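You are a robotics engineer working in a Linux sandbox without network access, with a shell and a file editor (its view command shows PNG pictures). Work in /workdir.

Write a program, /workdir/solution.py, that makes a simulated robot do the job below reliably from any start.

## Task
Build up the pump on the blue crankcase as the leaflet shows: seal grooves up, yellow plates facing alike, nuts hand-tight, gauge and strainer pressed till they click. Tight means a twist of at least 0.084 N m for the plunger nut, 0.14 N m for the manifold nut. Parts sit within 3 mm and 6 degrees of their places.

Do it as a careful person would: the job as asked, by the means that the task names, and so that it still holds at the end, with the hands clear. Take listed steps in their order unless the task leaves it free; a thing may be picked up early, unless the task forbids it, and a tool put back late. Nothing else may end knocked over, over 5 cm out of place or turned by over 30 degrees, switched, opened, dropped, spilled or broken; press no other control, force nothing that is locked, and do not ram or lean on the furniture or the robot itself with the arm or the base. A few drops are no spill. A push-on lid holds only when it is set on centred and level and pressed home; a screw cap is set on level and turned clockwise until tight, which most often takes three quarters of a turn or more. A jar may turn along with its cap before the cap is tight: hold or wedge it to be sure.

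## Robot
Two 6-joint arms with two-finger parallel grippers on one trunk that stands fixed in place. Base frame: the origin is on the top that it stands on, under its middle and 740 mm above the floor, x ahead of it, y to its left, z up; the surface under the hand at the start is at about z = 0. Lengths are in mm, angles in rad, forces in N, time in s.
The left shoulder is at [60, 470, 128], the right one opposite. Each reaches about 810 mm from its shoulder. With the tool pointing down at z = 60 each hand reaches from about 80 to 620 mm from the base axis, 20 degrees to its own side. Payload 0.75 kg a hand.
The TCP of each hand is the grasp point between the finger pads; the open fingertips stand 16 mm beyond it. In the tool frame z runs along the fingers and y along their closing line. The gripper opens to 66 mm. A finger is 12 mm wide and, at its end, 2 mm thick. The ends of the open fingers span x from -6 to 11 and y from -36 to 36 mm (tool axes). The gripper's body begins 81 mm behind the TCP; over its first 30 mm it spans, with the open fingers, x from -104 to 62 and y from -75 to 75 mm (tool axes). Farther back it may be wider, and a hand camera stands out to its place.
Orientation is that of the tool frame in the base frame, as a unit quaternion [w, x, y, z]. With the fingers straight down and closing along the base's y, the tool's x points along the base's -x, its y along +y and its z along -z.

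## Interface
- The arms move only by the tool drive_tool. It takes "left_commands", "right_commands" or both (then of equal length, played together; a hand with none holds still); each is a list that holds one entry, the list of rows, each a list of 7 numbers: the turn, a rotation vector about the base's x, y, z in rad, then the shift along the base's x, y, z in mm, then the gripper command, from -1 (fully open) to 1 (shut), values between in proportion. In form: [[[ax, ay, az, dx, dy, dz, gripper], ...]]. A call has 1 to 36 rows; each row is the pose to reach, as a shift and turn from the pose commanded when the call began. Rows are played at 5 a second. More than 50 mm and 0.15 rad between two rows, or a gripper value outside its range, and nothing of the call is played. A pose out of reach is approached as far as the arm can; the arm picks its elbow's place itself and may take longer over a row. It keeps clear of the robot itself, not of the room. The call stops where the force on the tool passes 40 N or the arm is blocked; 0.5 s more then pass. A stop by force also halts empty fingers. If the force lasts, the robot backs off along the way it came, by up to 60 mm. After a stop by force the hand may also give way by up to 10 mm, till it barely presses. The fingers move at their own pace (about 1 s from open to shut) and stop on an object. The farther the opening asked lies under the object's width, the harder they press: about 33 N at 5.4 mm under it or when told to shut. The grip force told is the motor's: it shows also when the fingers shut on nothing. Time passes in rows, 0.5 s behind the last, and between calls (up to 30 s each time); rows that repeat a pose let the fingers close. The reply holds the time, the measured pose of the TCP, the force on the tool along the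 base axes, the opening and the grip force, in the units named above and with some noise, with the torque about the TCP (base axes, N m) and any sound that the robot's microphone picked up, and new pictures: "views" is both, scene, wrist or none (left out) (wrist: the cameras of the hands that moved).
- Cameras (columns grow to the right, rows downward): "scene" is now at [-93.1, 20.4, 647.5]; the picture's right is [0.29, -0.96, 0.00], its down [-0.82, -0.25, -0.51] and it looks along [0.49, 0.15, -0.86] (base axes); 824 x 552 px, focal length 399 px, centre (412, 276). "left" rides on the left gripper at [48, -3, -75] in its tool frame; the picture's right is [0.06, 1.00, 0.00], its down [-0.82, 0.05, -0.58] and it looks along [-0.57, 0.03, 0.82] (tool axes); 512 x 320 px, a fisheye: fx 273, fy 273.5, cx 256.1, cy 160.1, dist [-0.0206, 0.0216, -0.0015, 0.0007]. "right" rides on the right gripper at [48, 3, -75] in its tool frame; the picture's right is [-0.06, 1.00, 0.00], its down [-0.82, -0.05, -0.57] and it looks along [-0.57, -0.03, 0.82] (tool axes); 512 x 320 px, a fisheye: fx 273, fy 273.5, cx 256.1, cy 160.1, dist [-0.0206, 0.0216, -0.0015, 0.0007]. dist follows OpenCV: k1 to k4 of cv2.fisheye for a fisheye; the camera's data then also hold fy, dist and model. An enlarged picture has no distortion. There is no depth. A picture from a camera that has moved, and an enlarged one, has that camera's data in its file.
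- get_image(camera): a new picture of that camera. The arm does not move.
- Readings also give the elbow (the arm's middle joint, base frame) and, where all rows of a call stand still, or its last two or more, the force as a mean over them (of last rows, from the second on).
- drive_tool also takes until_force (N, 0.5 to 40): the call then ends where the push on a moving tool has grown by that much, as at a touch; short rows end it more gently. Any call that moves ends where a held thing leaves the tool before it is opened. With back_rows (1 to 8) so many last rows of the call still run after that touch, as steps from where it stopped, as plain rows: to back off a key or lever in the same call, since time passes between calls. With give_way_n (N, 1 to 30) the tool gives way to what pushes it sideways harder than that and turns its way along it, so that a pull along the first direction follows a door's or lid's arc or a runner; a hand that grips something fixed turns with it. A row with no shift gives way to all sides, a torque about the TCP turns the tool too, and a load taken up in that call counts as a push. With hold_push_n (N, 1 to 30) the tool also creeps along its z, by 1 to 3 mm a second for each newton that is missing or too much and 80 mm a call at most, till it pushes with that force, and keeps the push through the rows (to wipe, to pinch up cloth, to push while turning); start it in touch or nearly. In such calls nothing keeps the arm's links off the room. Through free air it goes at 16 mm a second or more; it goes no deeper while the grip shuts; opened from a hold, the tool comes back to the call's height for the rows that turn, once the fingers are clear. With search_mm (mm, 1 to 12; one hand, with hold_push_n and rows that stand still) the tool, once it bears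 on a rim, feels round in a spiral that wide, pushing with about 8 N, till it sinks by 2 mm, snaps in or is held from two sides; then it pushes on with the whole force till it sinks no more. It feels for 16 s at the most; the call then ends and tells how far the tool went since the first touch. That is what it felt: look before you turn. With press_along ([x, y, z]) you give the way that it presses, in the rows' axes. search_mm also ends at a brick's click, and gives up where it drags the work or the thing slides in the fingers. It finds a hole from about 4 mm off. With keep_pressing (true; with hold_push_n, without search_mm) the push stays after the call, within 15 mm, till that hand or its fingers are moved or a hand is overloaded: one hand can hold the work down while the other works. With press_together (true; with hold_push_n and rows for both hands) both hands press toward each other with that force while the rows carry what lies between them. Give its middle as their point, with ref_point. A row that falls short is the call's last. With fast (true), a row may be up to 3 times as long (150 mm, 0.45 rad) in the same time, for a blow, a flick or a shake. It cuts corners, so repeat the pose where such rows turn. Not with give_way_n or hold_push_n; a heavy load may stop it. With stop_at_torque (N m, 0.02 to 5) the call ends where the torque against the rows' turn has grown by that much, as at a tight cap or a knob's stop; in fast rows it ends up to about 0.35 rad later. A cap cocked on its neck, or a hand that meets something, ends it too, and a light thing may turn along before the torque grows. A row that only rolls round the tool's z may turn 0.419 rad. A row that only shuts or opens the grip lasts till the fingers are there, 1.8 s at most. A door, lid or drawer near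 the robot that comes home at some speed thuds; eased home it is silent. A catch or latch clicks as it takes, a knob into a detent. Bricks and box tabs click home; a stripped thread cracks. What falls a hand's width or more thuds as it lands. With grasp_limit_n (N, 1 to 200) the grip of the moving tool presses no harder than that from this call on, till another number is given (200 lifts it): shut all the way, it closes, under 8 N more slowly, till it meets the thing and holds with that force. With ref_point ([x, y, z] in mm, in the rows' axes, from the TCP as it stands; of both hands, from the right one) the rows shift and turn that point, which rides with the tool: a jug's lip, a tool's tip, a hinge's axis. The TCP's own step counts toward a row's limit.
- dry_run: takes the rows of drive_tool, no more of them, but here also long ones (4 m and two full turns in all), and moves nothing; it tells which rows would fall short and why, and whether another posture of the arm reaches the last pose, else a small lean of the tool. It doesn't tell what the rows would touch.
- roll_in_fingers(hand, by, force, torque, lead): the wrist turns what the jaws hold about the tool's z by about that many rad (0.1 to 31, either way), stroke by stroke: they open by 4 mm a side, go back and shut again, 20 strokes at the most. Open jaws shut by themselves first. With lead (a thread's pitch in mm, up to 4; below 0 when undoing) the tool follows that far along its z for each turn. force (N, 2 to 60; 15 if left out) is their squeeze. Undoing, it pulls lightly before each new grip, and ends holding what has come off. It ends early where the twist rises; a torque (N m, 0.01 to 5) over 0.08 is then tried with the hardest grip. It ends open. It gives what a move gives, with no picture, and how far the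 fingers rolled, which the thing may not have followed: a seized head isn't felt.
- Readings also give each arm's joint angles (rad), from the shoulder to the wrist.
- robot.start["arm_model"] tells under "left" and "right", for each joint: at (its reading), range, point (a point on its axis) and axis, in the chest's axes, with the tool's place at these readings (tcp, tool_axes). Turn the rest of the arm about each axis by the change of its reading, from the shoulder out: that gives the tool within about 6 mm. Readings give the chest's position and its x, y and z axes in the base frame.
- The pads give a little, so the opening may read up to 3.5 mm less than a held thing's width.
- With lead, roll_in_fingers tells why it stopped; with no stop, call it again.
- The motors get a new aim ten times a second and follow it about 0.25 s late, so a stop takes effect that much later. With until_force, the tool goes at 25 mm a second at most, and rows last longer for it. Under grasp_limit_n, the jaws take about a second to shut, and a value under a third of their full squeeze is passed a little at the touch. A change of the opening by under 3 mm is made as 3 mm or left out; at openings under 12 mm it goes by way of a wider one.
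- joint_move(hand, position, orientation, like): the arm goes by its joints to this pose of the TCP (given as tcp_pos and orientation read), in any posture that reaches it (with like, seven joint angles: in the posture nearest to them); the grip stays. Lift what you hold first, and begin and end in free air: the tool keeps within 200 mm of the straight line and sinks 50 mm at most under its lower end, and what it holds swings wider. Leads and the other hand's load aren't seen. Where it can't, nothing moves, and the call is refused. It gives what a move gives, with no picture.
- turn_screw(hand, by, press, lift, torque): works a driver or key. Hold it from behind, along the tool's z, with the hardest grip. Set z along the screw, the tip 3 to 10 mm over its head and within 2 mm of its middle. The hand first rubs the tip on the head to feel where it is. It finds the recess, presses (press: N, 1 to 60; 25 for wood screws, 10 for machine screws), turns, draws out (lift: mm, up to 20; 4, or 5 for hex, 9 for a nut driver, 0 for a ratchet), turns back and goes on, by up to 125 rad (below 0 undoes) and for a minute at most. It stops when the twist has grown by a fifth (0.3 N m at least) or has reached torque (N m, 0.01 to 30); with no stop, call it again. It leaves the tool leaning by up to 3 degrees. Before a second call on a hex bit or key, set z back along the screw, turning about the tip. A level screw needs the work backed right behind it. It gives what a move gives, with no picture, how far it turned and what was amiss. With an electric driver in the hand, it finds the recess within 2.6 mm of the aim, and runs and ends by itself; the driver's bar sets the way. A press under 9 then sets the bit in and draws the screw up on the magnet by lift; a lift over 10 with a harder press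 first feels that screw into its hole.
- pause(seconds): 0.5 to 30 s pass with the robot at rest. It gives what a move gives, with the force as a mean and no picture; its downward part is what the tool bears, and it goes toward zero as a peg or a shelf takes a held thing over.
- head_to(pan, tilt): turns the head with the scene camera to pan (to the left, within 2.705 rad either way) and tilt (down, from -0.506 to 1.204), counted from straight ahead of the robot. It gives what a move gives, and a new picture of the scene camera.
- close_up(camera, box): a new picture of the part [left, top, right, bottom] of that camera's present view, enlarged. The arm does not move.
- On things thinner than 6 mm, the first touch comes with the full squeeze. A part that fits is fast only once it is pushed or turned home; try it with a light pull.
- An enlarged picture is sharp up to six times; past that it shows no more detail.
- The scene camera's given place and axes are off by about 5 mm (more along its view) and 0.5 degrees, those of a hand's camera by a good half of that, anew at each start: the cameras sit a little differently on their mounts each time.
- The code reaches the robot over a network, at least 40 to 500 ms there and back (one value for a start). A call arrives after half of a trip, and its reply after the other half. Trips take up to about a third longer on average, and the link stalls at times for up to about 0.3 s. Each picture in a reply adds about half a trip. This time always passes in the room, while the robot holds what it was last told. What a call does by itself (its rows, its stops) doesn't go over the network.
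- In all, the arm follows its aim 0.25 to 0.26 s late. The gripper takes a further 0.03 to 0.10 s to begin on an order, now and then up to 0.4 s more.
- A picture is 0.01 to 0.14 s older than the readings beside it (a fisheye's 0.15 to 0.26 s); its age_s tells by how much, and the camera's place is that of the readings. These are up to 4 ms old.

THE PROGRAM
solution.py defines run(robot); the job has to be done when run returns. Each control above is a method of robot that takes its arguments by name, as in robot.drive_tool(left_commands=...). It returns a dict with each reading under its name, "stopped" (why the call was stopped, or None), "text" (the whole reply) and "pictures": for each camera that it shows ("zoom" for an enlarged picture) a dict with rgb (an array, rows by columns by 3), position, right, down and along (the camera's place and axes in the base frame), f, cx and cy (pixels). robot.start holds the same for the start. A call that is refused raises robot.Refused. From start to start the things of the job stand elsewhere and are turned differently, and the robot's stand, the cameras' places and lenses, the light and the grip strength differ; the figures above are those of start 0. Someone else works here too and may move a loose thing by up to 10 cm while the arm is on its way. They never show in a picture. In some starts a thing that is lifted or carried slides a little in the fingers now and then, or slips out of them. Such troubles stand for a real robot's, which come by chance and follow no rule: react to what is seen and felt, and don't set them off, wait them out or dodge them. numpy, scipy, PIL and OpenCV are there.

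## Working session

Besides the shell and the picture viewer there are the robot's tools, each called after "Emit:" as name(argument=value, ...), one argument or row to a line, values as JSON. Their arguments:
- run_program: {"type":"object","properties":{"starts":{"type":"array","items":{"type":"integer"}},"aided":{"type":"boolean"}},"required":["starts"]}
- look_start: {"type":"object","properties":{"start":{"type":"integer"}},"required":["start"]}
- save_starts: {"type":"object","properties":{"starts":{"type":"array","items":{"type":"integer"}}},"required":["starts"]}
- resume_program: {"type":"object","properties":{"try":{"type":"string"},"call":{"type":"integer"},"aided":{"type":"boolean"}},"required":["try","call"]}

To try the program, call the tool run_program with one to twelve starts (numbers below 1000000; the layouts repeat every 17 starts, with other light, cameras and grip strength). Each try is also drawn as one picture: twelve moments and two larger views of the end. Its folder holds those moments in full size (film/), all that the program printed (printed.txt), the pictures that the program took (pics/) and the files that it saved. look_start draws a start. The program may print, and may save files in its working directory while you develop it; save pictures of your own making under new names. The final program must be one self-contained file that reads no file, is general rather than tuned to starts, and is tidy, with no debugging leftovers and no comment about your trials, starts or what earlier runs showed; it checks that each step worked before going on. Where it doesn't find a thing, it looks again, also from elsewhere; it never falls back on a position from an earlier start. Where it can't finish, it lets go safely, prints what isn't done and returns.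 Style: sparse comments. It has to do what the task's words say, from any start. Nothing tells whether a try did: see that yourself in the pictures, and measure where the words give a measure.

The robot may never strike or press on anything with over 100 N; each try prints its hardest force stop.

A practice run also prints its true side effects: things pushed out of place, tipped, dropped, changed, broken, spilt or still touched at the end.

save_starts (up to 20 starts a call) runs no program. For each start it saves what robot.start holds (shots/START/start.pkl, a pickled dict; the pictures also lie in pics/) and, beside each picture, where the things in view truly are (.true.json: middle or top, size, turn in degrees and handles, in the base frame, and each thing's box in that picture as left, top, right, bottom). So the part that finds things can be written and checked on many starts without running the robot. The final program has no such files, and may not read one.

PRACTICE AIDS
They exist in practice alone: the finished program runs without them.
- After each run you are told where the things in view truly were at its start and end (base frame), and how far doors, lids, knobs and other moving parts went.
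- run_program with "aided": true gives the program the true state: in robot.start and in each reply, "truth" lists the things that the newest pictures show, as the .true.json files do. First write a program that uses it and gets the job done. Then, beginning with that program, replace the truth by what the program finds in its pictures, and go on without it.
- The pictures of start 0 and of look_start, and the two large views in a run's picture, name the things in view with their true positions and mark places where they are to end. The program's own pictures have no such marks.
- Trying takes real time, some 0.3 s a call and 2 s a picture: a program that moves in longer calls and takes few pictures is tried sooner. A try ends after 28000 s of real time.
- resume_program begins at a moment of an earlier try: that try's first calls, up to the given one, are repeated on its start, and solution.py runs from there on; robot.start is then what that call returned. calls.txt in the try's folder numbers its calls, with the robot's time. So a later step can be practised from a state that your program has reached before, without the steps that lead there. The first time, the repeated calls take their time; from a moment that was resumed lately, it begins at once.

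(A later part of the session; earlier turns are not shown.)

View /workdir/tmp/m0.png

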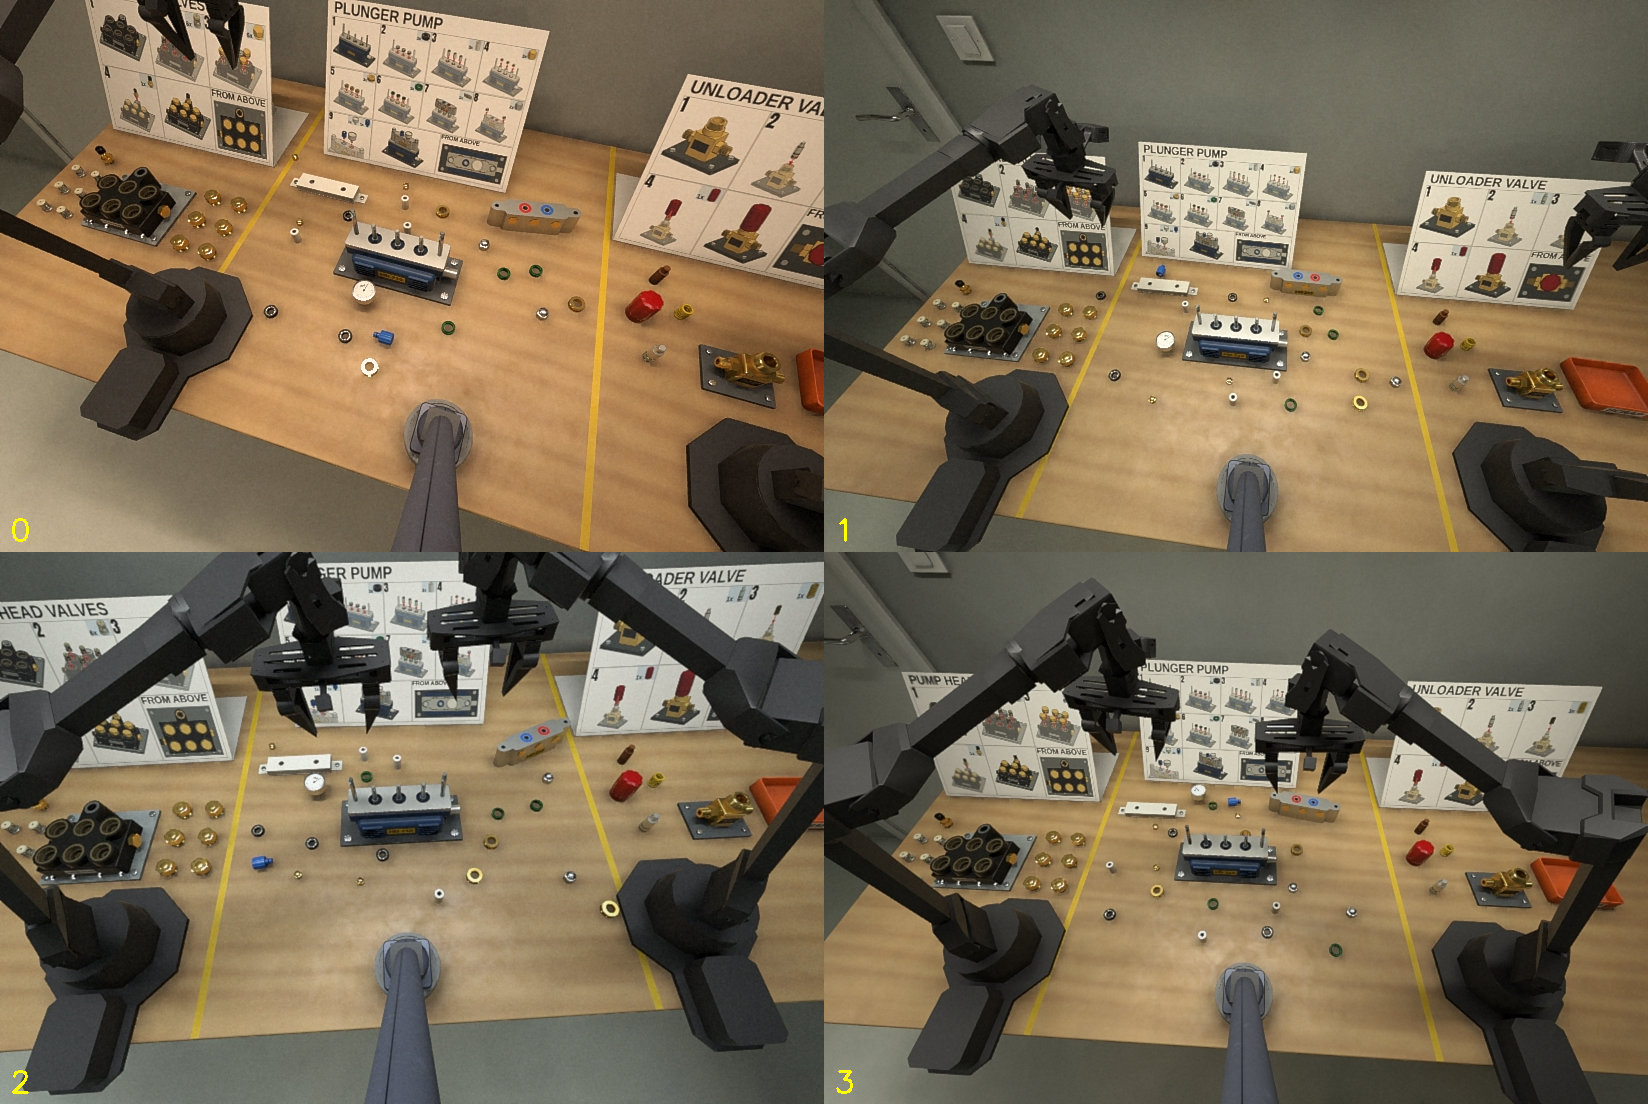

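View /workdir/tmp/m1.png

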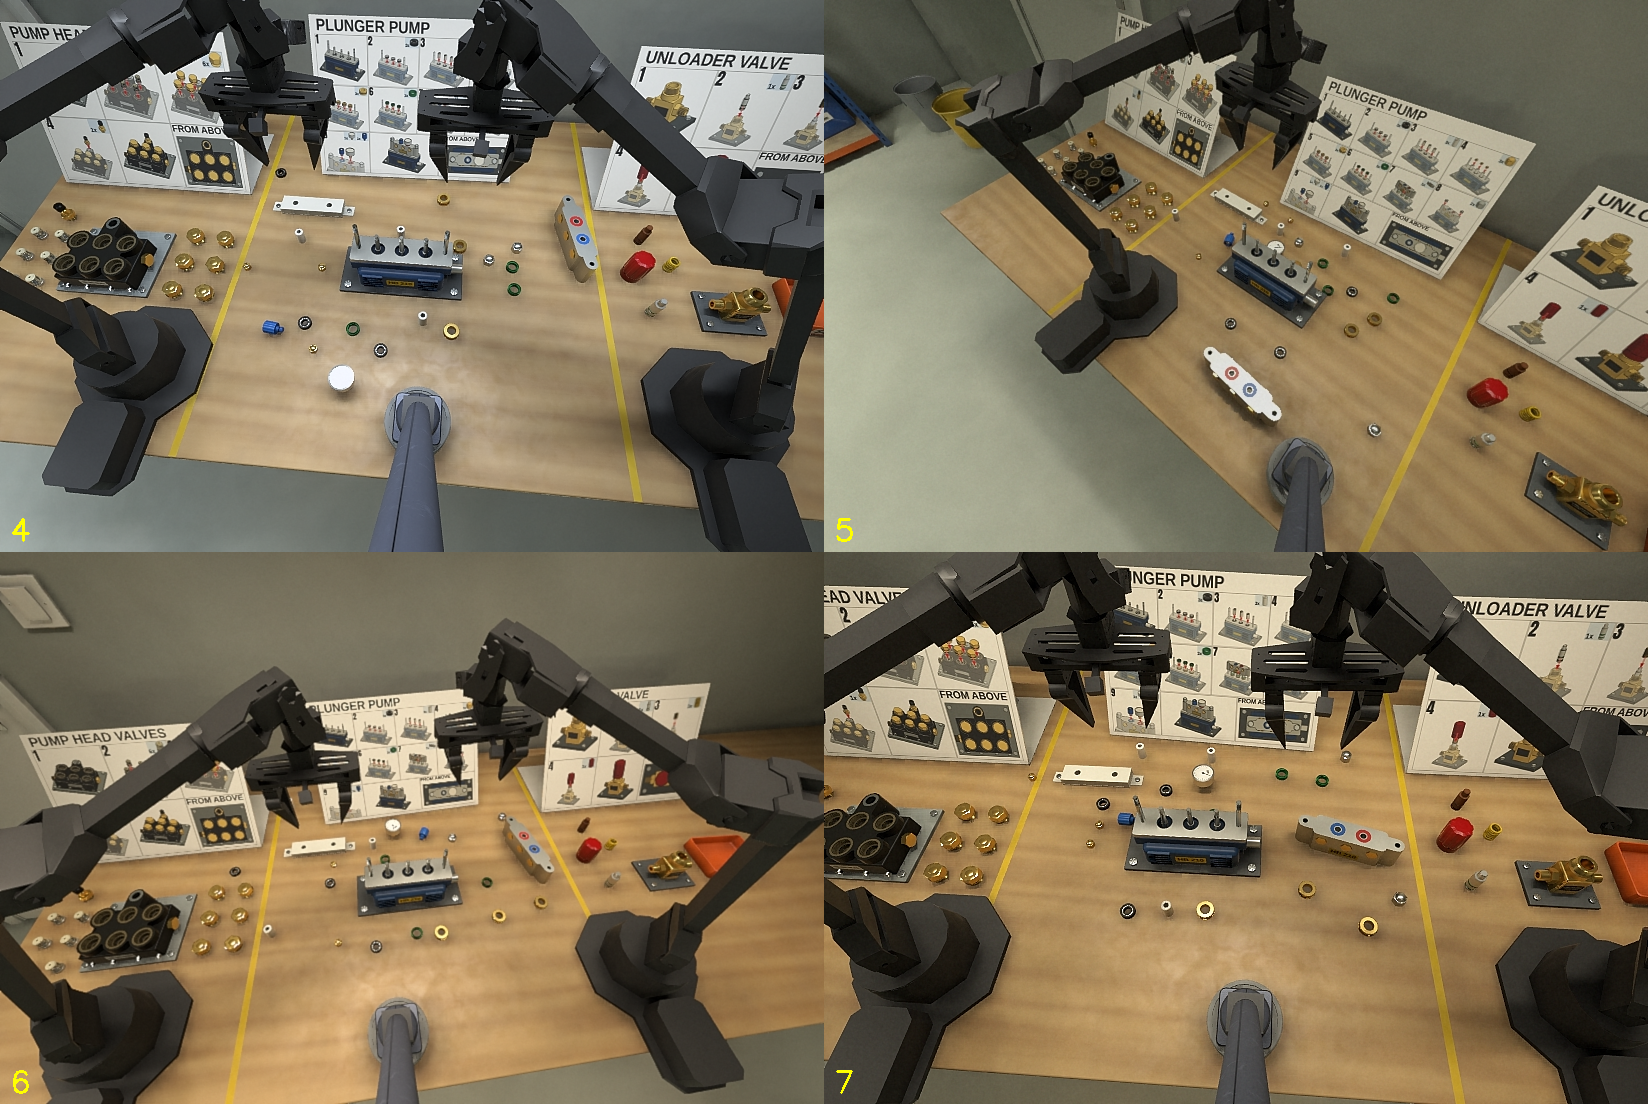

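View /workdir/tmp/m2.png

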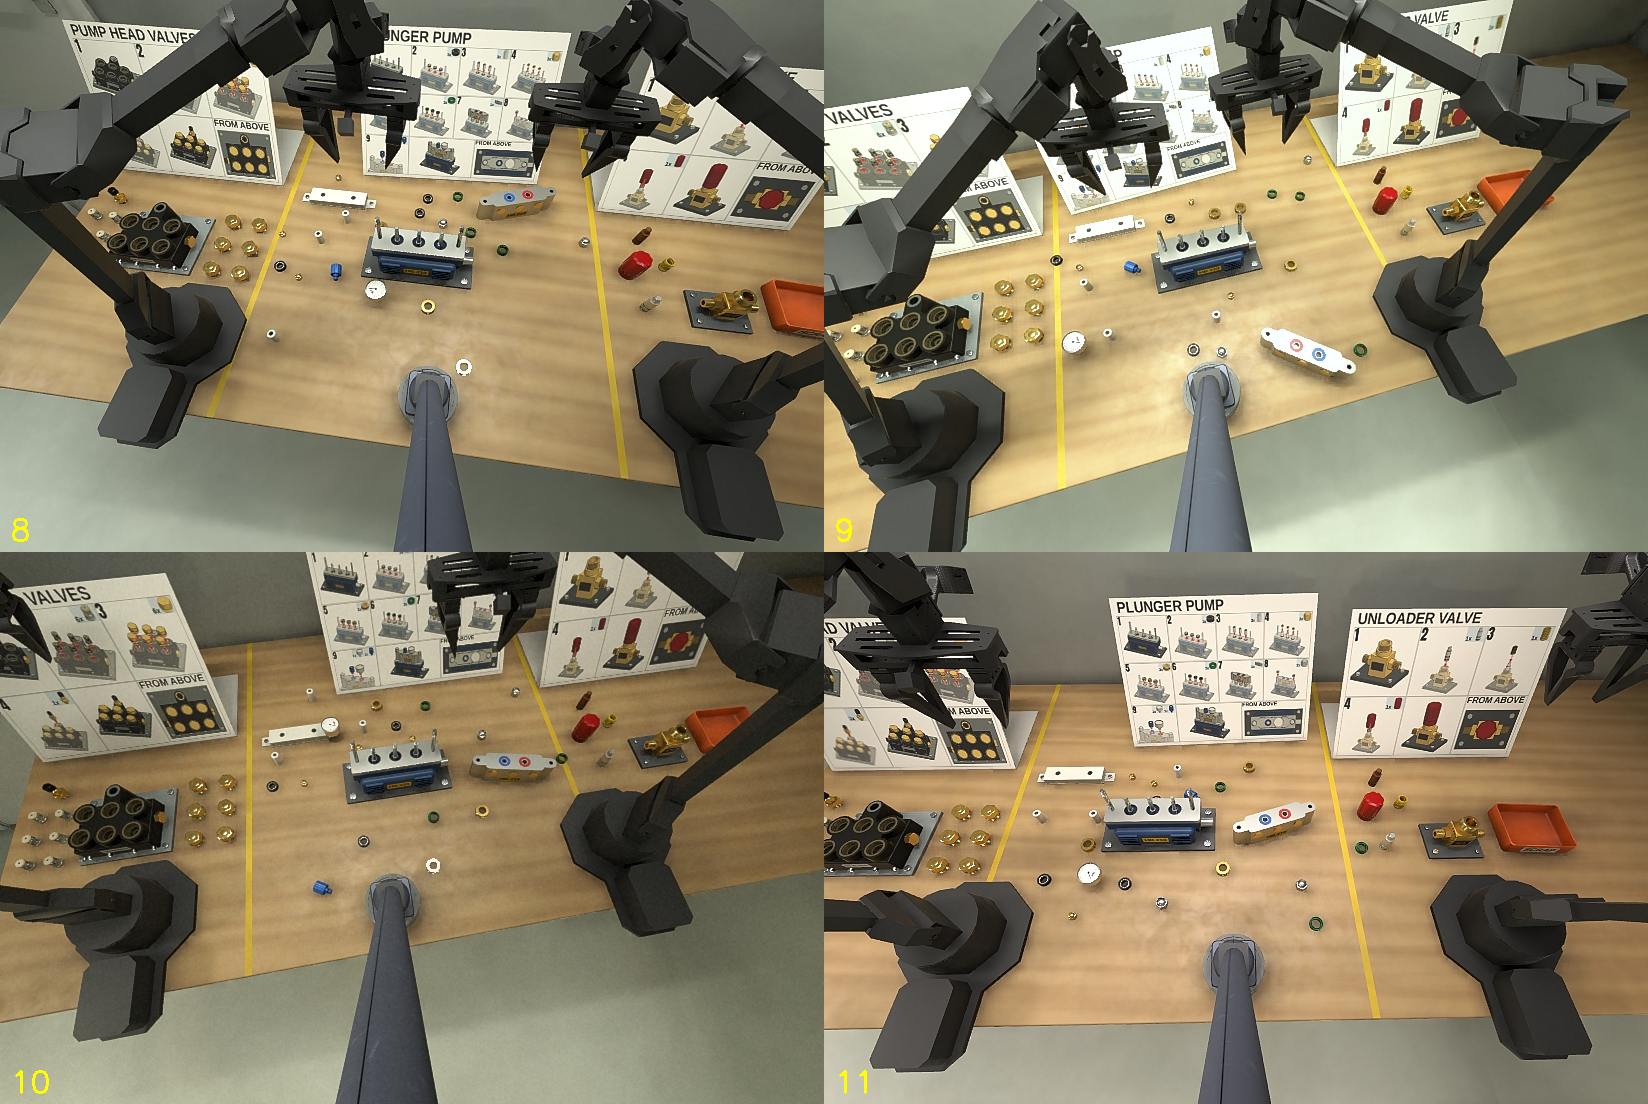

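View /workdir/tmp/m3.png

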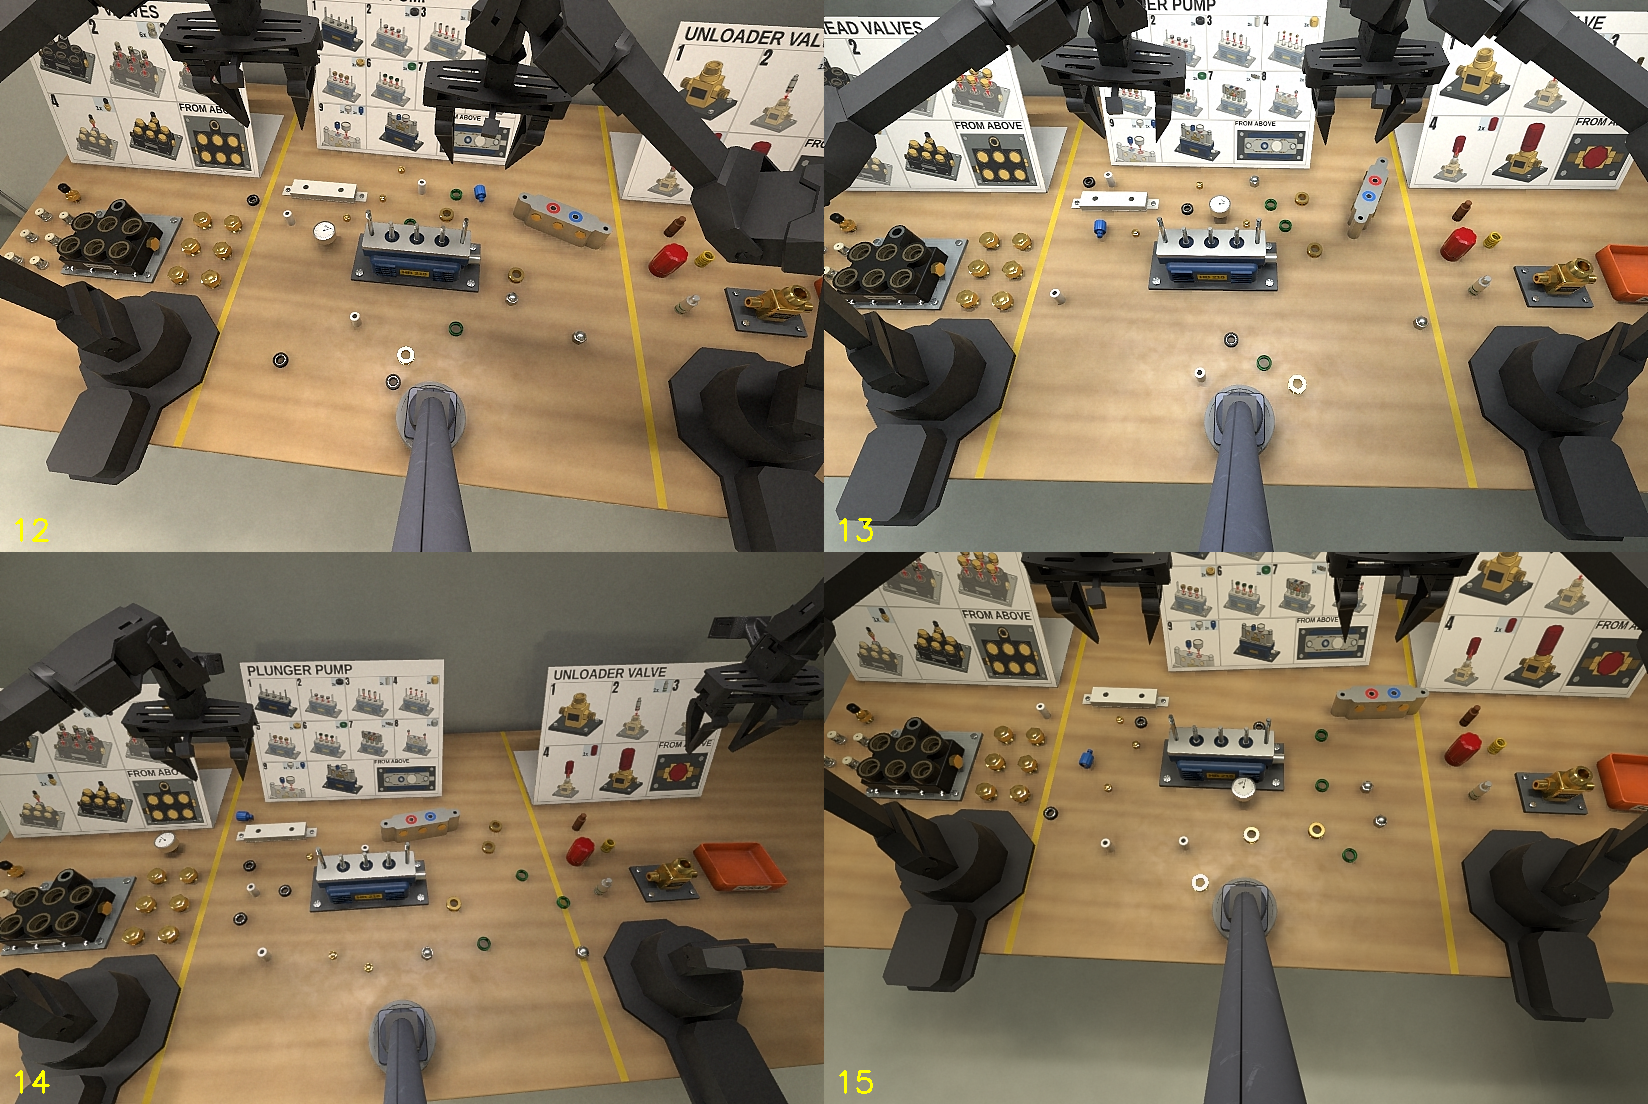

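```bash
cd /workdir; cat > solution.py <<'EOF'
import numpy as np, time
from PIL import Image
from scipy.spatial.transform import Rotation as Rot
np.set_printoptions(precision=2, suppress=True, linewidth=200)
def R_of(q): return Rot.from_quat([q[1],q[2],q[3],q[0]]).as_matrix()
def down(yaw): return Rot.from_euler('z',yaw).as_matrix()@np.diag([-1.,1,-1])
def run(robot):
    st={'r':robot.start}
    def pose(h): return np.array(st['r'][h+'_tcp_pos']), R_of(st['r'][h+'_orientation'])
    def move(h,p,R,g=-1,views='none',**kw):
        p0,R0=pose(h); d=np.array(p)-p0; w=Rot.from_matrix(R@R0.T).as_rotvec()
        n=int(max(1,np.ceil(np.linalg.norm(d)/30),np.ceil(np.linalg.norm(w)/0.12)))
        rows=[[*(w*k/n),*(d*k/n),g] for k in range(1,n+1)]
        t=time.time()
        st['r']=robot.drive_tool(**{h+'_commands':[np.array(rows).tolist()]},views=views,**kw)
        p1,R1=pose(h)
        print('move',n,'real %.2f'%(time.time()-t),st['r']['time'],'err',p1-p,np.degrees(Rot.from_matrix(R1@R.T).as_rotvec()),st['r'][h+'_wrist_force'],st['r']['stopped'])
        return st['r']
    def cu(cam,box):
        t=time.time()
        r = robot.close_up(camera=cam, box=box)
        print('zoom real %.2f'%(time.time()-t), r['pictures']['zoom']['rgb'].shape, r['pictures']['zoom']['f'])
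        return r
    r=cu('scene',[320,200,480,320]); print([t for t in r['truth']]); print(r['text'])
    r=cu('scene',[340,270,410,350]); print([t for t in r['truth']])
    r=cu('scene',[280,160,380,220]); print([t for t in r['truth']])
    r=cu('scene',[520,290,560,330]); print([t for t in r['truth']])
    for i in range(4): move('left',[290,120,200],down(0))
    r=robot.get_image(camera='left'); print(r['text'])
    cu('left',[128,80,384,240])
    cu('left',[0,0,512,320])
    for i in range(3): move('left',[290,120,170],down(-1.0))
    r=robot.get_image(camera='left')
    cu('left',[128,0,384,160])
    for d in [1,1,1,1,1,1,-1,-1,-1,-1,-1,-1]:
        st['r']=robot.drive_tool(left_commands=[[[0,0,0,d,0,0,-1]]],views='none'); print(d,pose('left')[0],st['r']['left_joint angles'])
    for d in [1,1,1,1,1,1,-1,-1,-1,-1,-1,-1]:
        st['r']=robot.drive_tool(left_commands=[[[0,0,0,0,d,0,-1]]],views='none'); print(d,pose('left')[0],st['r']['left_joint angles'])
    for d in [1,1,1,1,1,1,-1,-1,-1,-1,-1,-1]:
        st['r']=robot.drive_tool(left_commands=[[[0,0,0,0,0,d,-1]]],views='none'); print(d,pose('left')[0],st['r']['left_joint angles'])
    r=robot.drive_tool(left_commands=[[[0,0,0,0,0,0,1]]],views='wrist'); print(r['text'])
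    cu('left',[128,80,384,240])
    r=robot.dry_run(left_commands=[[[0,0,0,0,-300,0,1]]]); print(r)
EOF
```

```text
(no output)
```

Emit:
run_program(
  starts=[0],
  aided=true,
)

```text
start 0: the program ran to its end; ended at 39 s after 55 calls; force stops 0; side effects: none; picture: runs/003_start0/film.png
truly, at the start (base frame, mm): oil seal middle [114.0, 195.0, 4.0], turned 106.0 degrees; ceramic plunger middle [358.0, 158.0, 15.0], turned -38.0 degrees; seal housing middle [74.0, 136.0, 6.0], turned 48.0 degrees; water seal middle [320.0, -45.0, 5.0], turned -178.0 degrees; oil seal middle [118.0, 340.0, 4.0], turned 164.0 degrees; ceramic plunger middle [278.0, 363.0, 15.0], turned -100.0 degrees; seal housing middle [430.0, 104.0, 6.0], turned -146.0 degrees; water seal middle [182.0, 28.0, 5.0], turned -80.0 degrees; oil seal middle [363.0, 287.0, 4.0], turned -81.0 degrees; ceramic plunger middle [422.0, 183.0, 15.0], turned 82.0 degrees; seal housing middle [294.0, -183.0, 6.0], turned 66.0 degrees; water seal middle [344.0, -103.0, 5.0], turned -30.0 degrees; pump manifold middle [453.0, -75.0, 26.0], turned 100.0 degrees; plunger nut middle [475.0, 198.0, 6.0], turned 56.0 degrees; plunger nut middle [484.0, 466.0, 6.0], turned 72.0 degrees; plunger nut middle [317.0, 377.0, 6.0], turned -56.0 degrees
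truly, at the end (base frame, mm): oil seal middle [114.0, 195.0, 4.0], turned 106.0 degrees; ceramic plunger middle [358.0, 158.0, 15.0], turned -38.0 degrees; seal housing middle [74.0, 136.0, 6.0], turned 48.0 degrees; water seal middle [320.0, -45.0, 5.0], turned -178.0 degrees; oil seal middle [118.0, 340.0, 4.0], turned 164.0 degrees; ceramic plunger middle [278.0, 363.0, 15.0], turned -100.0 degrees; seal housing middle [430.0, 104.0, 6.0], turned -146.0 degrees; water seal middle [182.0, 28.0, 5.0], turned -80.0 degrees; oil seal middle [363.0, 287.0, 4.0], turned -81.0 degrees; ceramic plunger middle [422.0, 183.0, 15.0], turned 82.0 degrees; seal housing middle [294.0, -183.0, 6.0], turned 66.0 degrees; water seal middle [344.0, -103.0, 5.0], turned -30.0 degrees; pump manifold middle [453.0, -75.0, 26.0], turned 100.0 degrees; plunger nut middle [475.0, 198.0, 6.0], turned 56.0 degrees; plunger nut middle [484.0, 466.0, 6.0], turned 72.0 degrees; plunger nut middle [317.0, 377.0, 6.0], turned -56.0 degrees
': 'left hand would fall short: row 1 (row 1: the arm is stretched; short by 144.0 mm and 0.0 rad; no clear posture reaches the last pose from here)', 'left hand would fall short': 'row 1 (row 1: the arm is stretched; short by 144.0 mm and 0.0 rad; no clear posture reaches the last pose from here)', 'truth': [{'name': 'oil seal', 'centre': [114.0, 195.0, 4.0], 'size': [24.0, 24.0, 9.0], 'yaw': 106.0, 'tilt': 0, 'foot_top_z': [0.0, 9.0]}, {'name': 'ceramic plunger', 'centre': [358.0, 158.0, 15.0], 'size': [16.0, 16.0, 30.0], 'yaw': -38.0, 'tilt': 0, 'foot_top_z': [0.0, 30.0]}, {'name': 'seal housing', 'centre': [74.0, 136.0, 6.0], 'size': [28.0, 28.0, 12.0], 'yaw': 48.0, 'tilt': 0, 'foot_top_z': [0.0, 12.0]}, {'name': 'water seal', 'centre': [320.0, -45.0, 5.0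], 'size': [24.0, 24.0, 9.0], 'yaw': -178.0, 'tilt': 0, 'foot_top_z': [0.0, 9.0]}, {'name': 'oil seal', 'centre': [118.0, 340.0, 4.0], 'size': [24.0, 24.0, 9.0], 'yaw': 164.0, 'tilt': 0, 'foot_top_z': [0.0, 9.0]}, {'name': 'ceramic plunger', 'centre': [278.0, 363.0, 15.0], 'size': [16.0, 16.0, 30.0], 'yaw': -100.0, 'tilt': 0, 'foot_top_z': [0.0, 30.0]}, {'name': 'seal housing', 'centre': [430.0, 104.0, 6.0], 'size': [28.0, 28.0, 12.0], 'yaw': -146.0, 'tilt': 0, 'foot_top_z': [0.0, 12.0]}, {'name': 'water seal', 'centre': [182.0, 28.0, 5.0], 'size': [24.0, 24.0, 9.0], 'yaw': -80.0, 'tilt': 0, 'foot_top_z': [0.0, 9.0]}, {'name': 'oil seal', 'centre': [363.0, 287.0, 4.0], 'size': [24.0, 24.0, 9.0], 'yaw': -81.0, 'tilt': 0, 'foot_top_z': [0.0, 9.0]}, {'name': 'ceramic plunger', 'centre': [422.0, 183.0, 15.0], 'size': [16.0, 16.0, 30.0], 'yaw': 82.0, 'tilt': 0, 'foot_top_z': [0.0, 30.0]}, {'name': 'seal housing', 'centre': [294.0, -183.0, 6.0], 'size': [28.0, 28.0, 12.0], 'yaw': 66.0, 'tilt': 0, 'foot_top_z': [0.0, 12.0]}, {'name': 'water seal', 'centre': [344.0, -103.0, 5.0], 'size': [24.0, 24.0, 9.0], 'yaw': -30.0, 'tilt': 0, 'foot_top_z': [0.0, 9.0]}, {'name': 'pump manifold', 'centre': [453.0, -75.0, 26.0], 'size': [175.0, 38.0, 52.0], 'yaw': 100.0, 'tilt': 0, 'foot_top_z': [0.0, 52.0]}, {'name': 'plunger nut', 'centre': [475.0, 198.0, 6.0], 'size': [13.0, 15.0, 12.0], 'yaw': 56.0, 'tilt': 0, 'foot_top_z': [0.0, 13.0]}, {'name': 'plunger nut', 'centre': [484.0, 466.0, 6.0], 'size': [13.0, 15.0, 12.0], 'yaw': 72.0, 'tilt': 0, 'foot_top_z': [0.0, 13.0]}, {'name': 'plunger nut', 'centre': [317.0, 377.0, 6.0], 'size': [13.0, 15.0, 12.0], 'yaw': -56.0, 'tilt': 0, 'foot_top_z': [0.0, 13.0]}], 'pictures': {}}
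```

```bash
cd /workdir; d=$(ls -d runs/* | tail -1); echo $d; cut -c1-900 $d/printed.txt; ls $d/pics | grep png
```

```text
runs/003_start0
zoom real 0.78 (552, 824, 3) 1836.0
[{'name': 'oil seal', 'centre': [114.0, 195.0, 4.0], 'size': [24.0, 24.0, 9.0], 'yaw': 106.0, 'tilt': 0, 'foot_top_z': [0.0, 9.0]}, {'name': 'ceramic plunger', 'centre': [358.0, 158.0, 15.0], 'size': [16.0, 16.0, 30.0], 'yaw': -38.0, 'tilt': 0, 'foot_top_z': [0.0, 30.0]}, {'name': 'seal housing', 'centre': [74.0, 136.0, 6.0], 'size': [28.0, 28.0, 12.0], 'yaw': 48.0, 'tilt': 0, 'foot_top_z': [0.0, 12.0]}, {'name': 'water seal', 'centre': [320.0, -45.0, 5.0], 'size': [24.0, 24.0, 9.0], 'yaw': -178.0, 'tilt': 0, 'foot_top_z': [0.0, 9.0]}, {'name': 'oil seal', 'centre': [118.0, 340.0, 4.0], 'size': [24.0, 24.0, 9.0], 'yaw': 164.0, 'tilt': 0, 'foot_top_z': [0.0, 9.0]}, {'name': 'ceramic plunger', 'centre': [278.0, 363.0, 15.0], 'size': [16.0, 16.0, 30.0], 'yaw': -100.0, 'tilt': 0, 'foot_top_z': [0.0, 30.0]}, {'name': 'seal housing', 'centre': [430.0, 104.0, 6.0], 'size': [28.0, 28.0, 12.0], '
4.60 times; it has an f, cx and cy of its own
zoom real 0.50 (552, 824, 3) 2754.0
[{'name': 'oil seal', 'centre': [114.0, 195.0, 4.0], 'size': [24.0, 24.0, 9.0], 'yaw': 106.0, 'tilt': 0, 'foot_top_z': [0.0, 9.0]}, {'name': 'ceramic plunger', 'centre': [358.0, 158.0, 15.0], 'size': [16.0, 16.0, 30.0], 'yaw': -38.0, 'tilt': 0, 'foot_top_z': [0.0, 30.0]}, {'name': 'seal housing', 'centre': [74.0, 136.0, 6.0], 'size': [28.0, 28.0, 12.0], 'yaw': 48.0, 'tilt': 0, 'foot_top_z': [0.0, 12.0]}, {'name': 'water seal', 'centre': [320.0, -45.0, 5.0], 'size': [24.0, 24.0, 9.0], 'yaw': -178.0, 'tilt': 0, 'foot_top_z': [0.0, 9.0]}, {'name': 'oil seal', 'centre': [118.0, 340.0, 4.0], 'size': [24.0, 24.0, 9.0], 'yaw': 164.0, 'tilt':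 0, 'foot_top_z': [0.0, 9.0]}, {'name': 'ceramic plunger', 'centre': [278.0, 363.0, 15.0], 'size': [16.0, 16.0, 30.0], 'yaw': -100.0, 'tilt': 0, 'foot_top_z': [0.0, 30.0]}, {'name': 'seal housing', 'centre': [430.0, 104.0, 6.0], 'size': [28.0, 28.0, 12.0], '
zoom real 0.55 (552, 824, 3) 3288.8
[{'name': 'oil seal', 'centre': [114.0, 195.0, 4.0], 'size': [24.0, 24.0, 9.0], 'yaw': 106.0, 'tilt': 0, 'foot_top_z': [0.0, 9.0]}, {'name': 'ceramic plunger', 'centre': [358.0, 158.0, 15.0], 'size': [16.0, 16.0, 30.0], 'yaw': -38.0, 'tilt': 0, 'foot_top_z': [0.0, 30.0]}, {'name': 'seal housing', 'centre': [74.0, 136.0, 6.0], 'size': [28.0, 28.0, 12.0], 'yaw': 48.0, 'tilt': 0, 'foot_top_z': [0.0, 12.0]}, {'name': 'water seal', 'centre': [320.0, -45.0, 5.0], 'size': [24.0, 24.0, 9.0], 'yaw': -178.0, 'tilt': 0, 'foot_top_z': [0.0, 9.0]}, {'name': 'oil seal', 'centre': [118.0, 340.0, 4.0], 'size': [24.0, 24.0, 9.0], 'yaw': 164.0, 'tilt': 0, 'foot_top_z': [0.0, 9.0]}, {'name': 'ceramic plunger', 'centre': [278.0, 363.0, 15.0], 'size': [16.0, 16.0, 30.0], 'yaw': -100.0, 'tilt': 0, 'foot_top_z': [0.0, 30.0]}, {'name': 'seal housing', 'centre': [430.0, 104.0, 6.0], 'size': [28.0, 28.0, 12.0], '
zoom real 0.44 (552, 824, 3) 5508.0
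[{'name': 'oil seal', 'centre': [114.0, 195.0, 4.0], 'size': [24.0, 24.0, 9.0], 'yaw': 106.0, 'tilt': 0, 'foot_top_z': [0.0, 9.0]}, {'name': 'ceramic plunger', 'centre': [358.0, 158.0, 15.0], 'size': [16.0, 16.0, 30.0], 'yaw': -38.0, 'tilt': 0, 'foot_top_z': [0.0, 30.0]}, {'name': 'seal housing', 'centre': [74.0, 136.0, 6.0], 'size': [28.0, 28.0, 12.0], 'yaw': 48.0, 'tilt': 0, 'foot_top_z': [0.0, 12.0]}, {'name': 'water seal', 'centre': [320.0, -45.0, 5.0], 'size': [24.0, 24.0, 9.0], 'yaw': -178.0, 'tilt': 0, 'foot_top_z': [0.0, 9.0]}, {'name': 'oil seal', 'centre': [118.0, 340.0, 4.0], 'size': [24.0, 24.0, 9.0], 'yaw': 164.0, 'tilt': 0, 'foot_top_z': [0.0, 9.0]}, {'name': 'ceramic plunger', 'centre': [278.0, 363.0, 15.0], 'size': [16.0, 16.0, 30.0], 'yaw': -100.0, 'tilt': 0, 'foot_top_z': [0.0, 30.0]}, {'name': 'seal housing', 'centre': [430.0, 104.0, 6.0], 'size': [28.0, 28.0, 12.0], '
move 12 real 0.77 3.6 err [-1.3  3.5 -2.8] [ 1.26  0.11 -0.11] [-5.1, 9.5, -2.9] None
move 1 real 0.25 4.5 err [-0.1 -1.5  0.4] [-0.11 -0.34  0.11] [-5.2, 7.8, -3.8] None
move 1 real 0.22 5.3 err [-0.5 -1.9  0.5] [-0.23 -0.23  0.11] [-3.7, 6.3, -3.1] None
move 1 real 0.36 6.0 err [-0.4 -1.9  0.5] [-0.23 -0.23  0.11] [1.4, -3.7, 3.0] None
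taken
zoom real 0.48 (512, 512, 3) 486.6
zoom real 0.53 (512, 512, 3) 153.8
move 9 real 0.58 8.6 err [-0.7  0.7  1.2] [-0.06  1.08 -0.35] [-2.7, 0.3, 1.6] None
move 1 real 0.27 9.4 err [ 2.6  1.6 -1.6] [ 0.05  0.1  -0.19] [2.9, -3.9, 4.3] None
move 1 real 0.24 10.1 err [ 1.6  0.9 -1.8] [ 0.1  -0.05  0.07] [1.6, -0.9, 0.8] None
zoom real 0.57 (512, 512, 3) 436.2
1 [291.2 121.4 168.2] [0.986, 0.215, 0.0, 1.491, -0.002, 1.442, -0.012]
1 [291.2 121.4 168.2] [0.986, 0.215, 0.0, 1.491, -0.002, 1.442, -0.012]
1 [291.2 121.6 168.4] [0.986, 0.215, 0.0, 1.491, -0.002, 1.443, -0.012]
1 [291.2 121.5 168.5] [0.986, 0.215, 0.0, 1.491, -0.002, 1.443, -0.012]
1 [291.2 121.5 168.5] [0.986, 0.215, 0.0, 1.491, -0.002, 1.443, -0.012]
1 [291.2 121.5 168.6] [0.986, 0.216, 0.0, 1.489, -0.002, 1.443, -0.012]
-1 [291.3 121.4 168.7] [0.986, 0.216, 0.0, 1.489, -0.002, 1.443, -0.012]
-1 [291.4 121.4 168.8] [0.986, 0.216, 0.0, 1.489, -0.002, 1.445, -0.012]
-1 [291.5 121.4 168.8] [0.986, 0.216, 0.0, 1.489, -0.002, 1.445, -0.012]
-1 [291.6 121.3 168.8] [0.986, 0.216, 0.0, 1.489, -0.002, 1.443, -0.012]
-1 [291.6 121.3 168.7] [0.986, 0.216, 0.0, 1.489, -0.002, 1.443, -0.012]
-1 [291.6 121.3 168.3] [0.986, 0.216, 0.0, 1.491, -0.002, 1.442, -0.012]
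1 [291.5 121.4 168.1] [0.986, 0.216, 0.0, 1.491, -0.002, 1.442, -0.012]
1 [291.  121.6 167.4] [0.986, 0.216, 0.0, 1.492, -0.002, 1.442, -0.012]
1 [290.8 121.8 167.1] [0.986, 0.215, 0.0, 1.494, -0.002, 1.442, -0.012]
1 [289.7 123.7 164.1] [0.986, 0.215, 0.0, 1.504, -0.002, 1.438, -0.012]
1 [289.5 124.5 164.2] [0.986, 0.213, 0.0, 1.508, -0.002, 1.438, -0.012]
1 [289.5 124.5 164.2] [0.986, 0.213, 0.0, 1.508, -0.002, 1.438, -0.012]
-1 [289.5 124.6 164.3] [0.986, 0.213, 0.0, 1.508, -0.003, 1.438, -0.012]
-1 [289.  125.  164.5] [0.986, 0.213, 0.0, 1.508, -0.003, 1.442, -0.012]
-1 [289.  125.  164.7] [0.986, 0.211, 0.0, 1.508, -0.003, 1.442, -0.012]
-1 [289.1 125.  164.8] [0.986, 0.211, 0.0, 1.508, -0.003, 1.442, -0.012]
-1 [289.1 124.8 165. ] [0.986, 0.211, 0.0, 1.506, -0.003, 1.442, -0.012]
-1 [289.7 123.6 166.8] [0.986, 0.211, 0.0, 1.501, -0.003, 1.442, -0.012]
1 [290.5 122.5 167.8] [0.986, 0.211, 0.0, 1.496, -0.003, 1.443, -0.012]
1 [290.3 123.1 168.6] [0.986, 0.211, 0.0, 1.494, -0.003, 1.447, -0.012]
1 [290.4 122.6 170.7] [0.986, 0.213, 0.0, 1.487, -0.003, 1.454, -0.012]
1 [290.4 122.5 170.7] [0.986, 0.213, 0.0, 1.487, -0.003, 1.454, -0.012]
1 [289.8 123.3 170.9] [0.986, 0.213, 0.0, 1.487, -0.003, 1.459, -0.012]
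1 [289.7 123.3 171.5] [0.986, 0.213, 0.0, 1.484, -0.003, 1.463, -0.012]
-1 [289.7 123.2 171.7] [0.986, 0.213, 0.0, 1.484, -0.003, 1.463, -0.012]
-1 [290.  122.8 171.4] [0.988, 0.213, 0.0, 1.484, -0.003, 1.459, -0.012]
-1 [290.  122.8 171.5] [0.988, 0.213, 0.0, 1.484, -0.003, 1.459, -0.012]
-1 [290.3 122.3 171.5] [0.988, 0.213, 0.0, 1.484, -0.003, 1.456, -0.012]
-1 [291.  121.  171.9] [0.988, 0.213, 0.0, 1.484, -0.003, 1.449, -0.012]
-1 [291.  121.  171.8] [0.988, 0.213, 0.0, 1.484, -0.003, 1.449, -0.012]
time: 39.2
left_tcp_pos: [290.9, 120.7, 170.9]
left_orientation: [0.0, 0.479, 0.878, 0.001]
left_wrist_force: [1.6, -3.1, 4.4]
left_mean force: [2.23, -2.62, 3.21]
left_wrist_torque: [0.16, 0.05, 0.02]
left_gripper_width: 0.0
left_gripper_force: 24.4
left_joint angles: [0.988, 0.213, 0.0, 1.485, -0.002, 1.447, -0.012]
left_elbow: [127.0, 369.1, 408.8]
right_tcp_pos: [300.1, -471.0, 324.3]
right_orientation: [-0.009, 0.003, 1.0, 0.0]
right_wrist_force: [-0.8, -0.3, -1.0]
right_mean force: [-1.09, -0.58, -0.9]
right_wrist_torque: [0.05, -0.07, 0.0]
right_gripper_width: 66.1
right_gripper_force: 0.1
right_joint angles: [-0.003, -0.332, 0.0, 1.588, 0.0, 1.904, 0.002]
right_elbow: [19.0, -470.1, 431.1]
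left joints allow a turn about the tool's z of: [2.967, -2.967]
chest position: [-0.1, 0.1, 128.1]
chest axes: [[1.0, 0.0, 0.0], [0.0, 1.0, 0.0], [0.0, 0.0, 1.0]]
head pan, tilt: [0.297, 1.038]
zoom real 0.47 (512, 512, 3) 486.6
{'stopped': None, 'text': 'left hand would fall short: row 1 (row 1: the arm is stretched; short by 144.0 mm and 0.0 rad; no clear posture reaches the last pose from here)', 'left hand would fall short': 'row 1 (row 1: the arm is stretched; short by 144.0 mm and 0.0 rad; no clear posture reaches the last pose from here)', 'truth': [{'name': 'oil seal', 'centre': [114.0, 195.0, 4.0], 'size': [24.0, 24.0, 9.0], 'yaw': 106.0, 'tilt': 0, 'foot_top_z': [0.0, 9.0]}, {'name': 'ceramic plunger', 'centre': [358.0, 158.0, 15.0], 'size': [16.0, 16.0, 30.0], 'yaw': -38.0, 'tilt': 0, 'foot_top_z': [0.0, 30.0]}, {'name': 'seal housing', 'centre': [74.0, 136.0, 6.0], 'size': [28.0, 28.0, 12.0], 'yaw': 48.0, 'tilt': 0, 'foot_top_z': [0.0, 12.0]}, {'name': 'water seal', 'centre': [320.0, -45.0, 5.0], 'size': [24.0, 24.0, 9.0], 'yaw': -178.0, 'tilt': 0, 'foot_top_z': [0.0, 9.0]}, {'name': 'oil seal', 'cen
000_left.png
000_right.png
000_scene.png
001_zoom.png
002_zoom.png
003_zoom.png
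004_zoom.png
010_left.png
011_zoom.png
012_zoom.png
016_left.png
017_zoom.png
060_left.png
061_zoom.png
```

```bash
cd /workdir; cat > tmp/mk.py <<'EOF'
import sys, cv2, numpy as np
# usage: mk.py out cols height files...
out=sys.argv[1]; cols=int(sys.argv[2]); H=int(sys.argv[3]); fs=sys.argv[4:]
ims=[]
for f in fs:
    im=cv2.imread(f); s=H/im.shape[0]
    im=cv2.resize(im,None,fx=s,fy=s,interpolation=cv2.INTER_AREA if s<1 else cv2.INTER_CUBIC)
    cv2.putText(im,f.split('/')[-1][:-4],(3,12),0,0.45,(0,255,255),1)
    ims.append(im)
rows=[np.hstack([i[:H] for i in ims[k:k+cols]]) for k in range(0,len(ims),cols)]
W=max(r.shape[1] for r in rows)
cv2.imwrite(out,np.vstack([np.pad(r,((0,0),(0,W-r.shape[1]),(0,0))) for r in rows]))
EOF
p=runs/003_start0/pics; python3 tmp/mk.py tmp/o.png 3 420 $p/010_left.png $p/011_zoom.png $p/012_zoom.png $p/016_left.png $p/017_zoom.png $p/061_zoom.png; cat $p/011_zoom.json $p/010_left.json $p/017_zoom.json; ls $p | grep -v png | head -30
```

```text
{"position": [241.9, 115.7, 275.2], "right": [-0.0606, 0.9981, -0.0059], "down": [0.8149, 0.0529, 0.5772], "along": [0.5765, 0.0302, -0.8165], "f": 486.6, "cx": 256.0, "cy": 256.0, "age_s": 0.209}{"position": [241.9, 115.7, 275.2], "right": [-0.0606, 0.9981, -0.0058], "down": [0.8149, 0.0528, 0.5772], "along": [0.5765, 0.0302, -0.8165], "f": 273.0, "cx": 256.1, "cy": 160.1, "fy": 273.5, "dist": [-0.0206, 0.0216, -0.0015, 0.0007], "model": "fisheye", "age_s": 0.229}{"position": [263.4, 159.3, 243.1], "right": [0.8064, 0.5915, 0.001], "down": [0.4834, -0.6601, 0.575], "along": [0.3407, -0.4632, -0.8182], "f": 436.2, "cx": 256.0, "cy": 415.7, "age_s": 0.227}000_left.json
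000_right.json
000_scene.json
001_zoom.json
002_zoom.json
003_zoom.json
004_zoom.json
010_left.json
011_zoom.json
012_zoom.json
016_left.json
017_zoom.json
060_left.json
061_zoom.json
```

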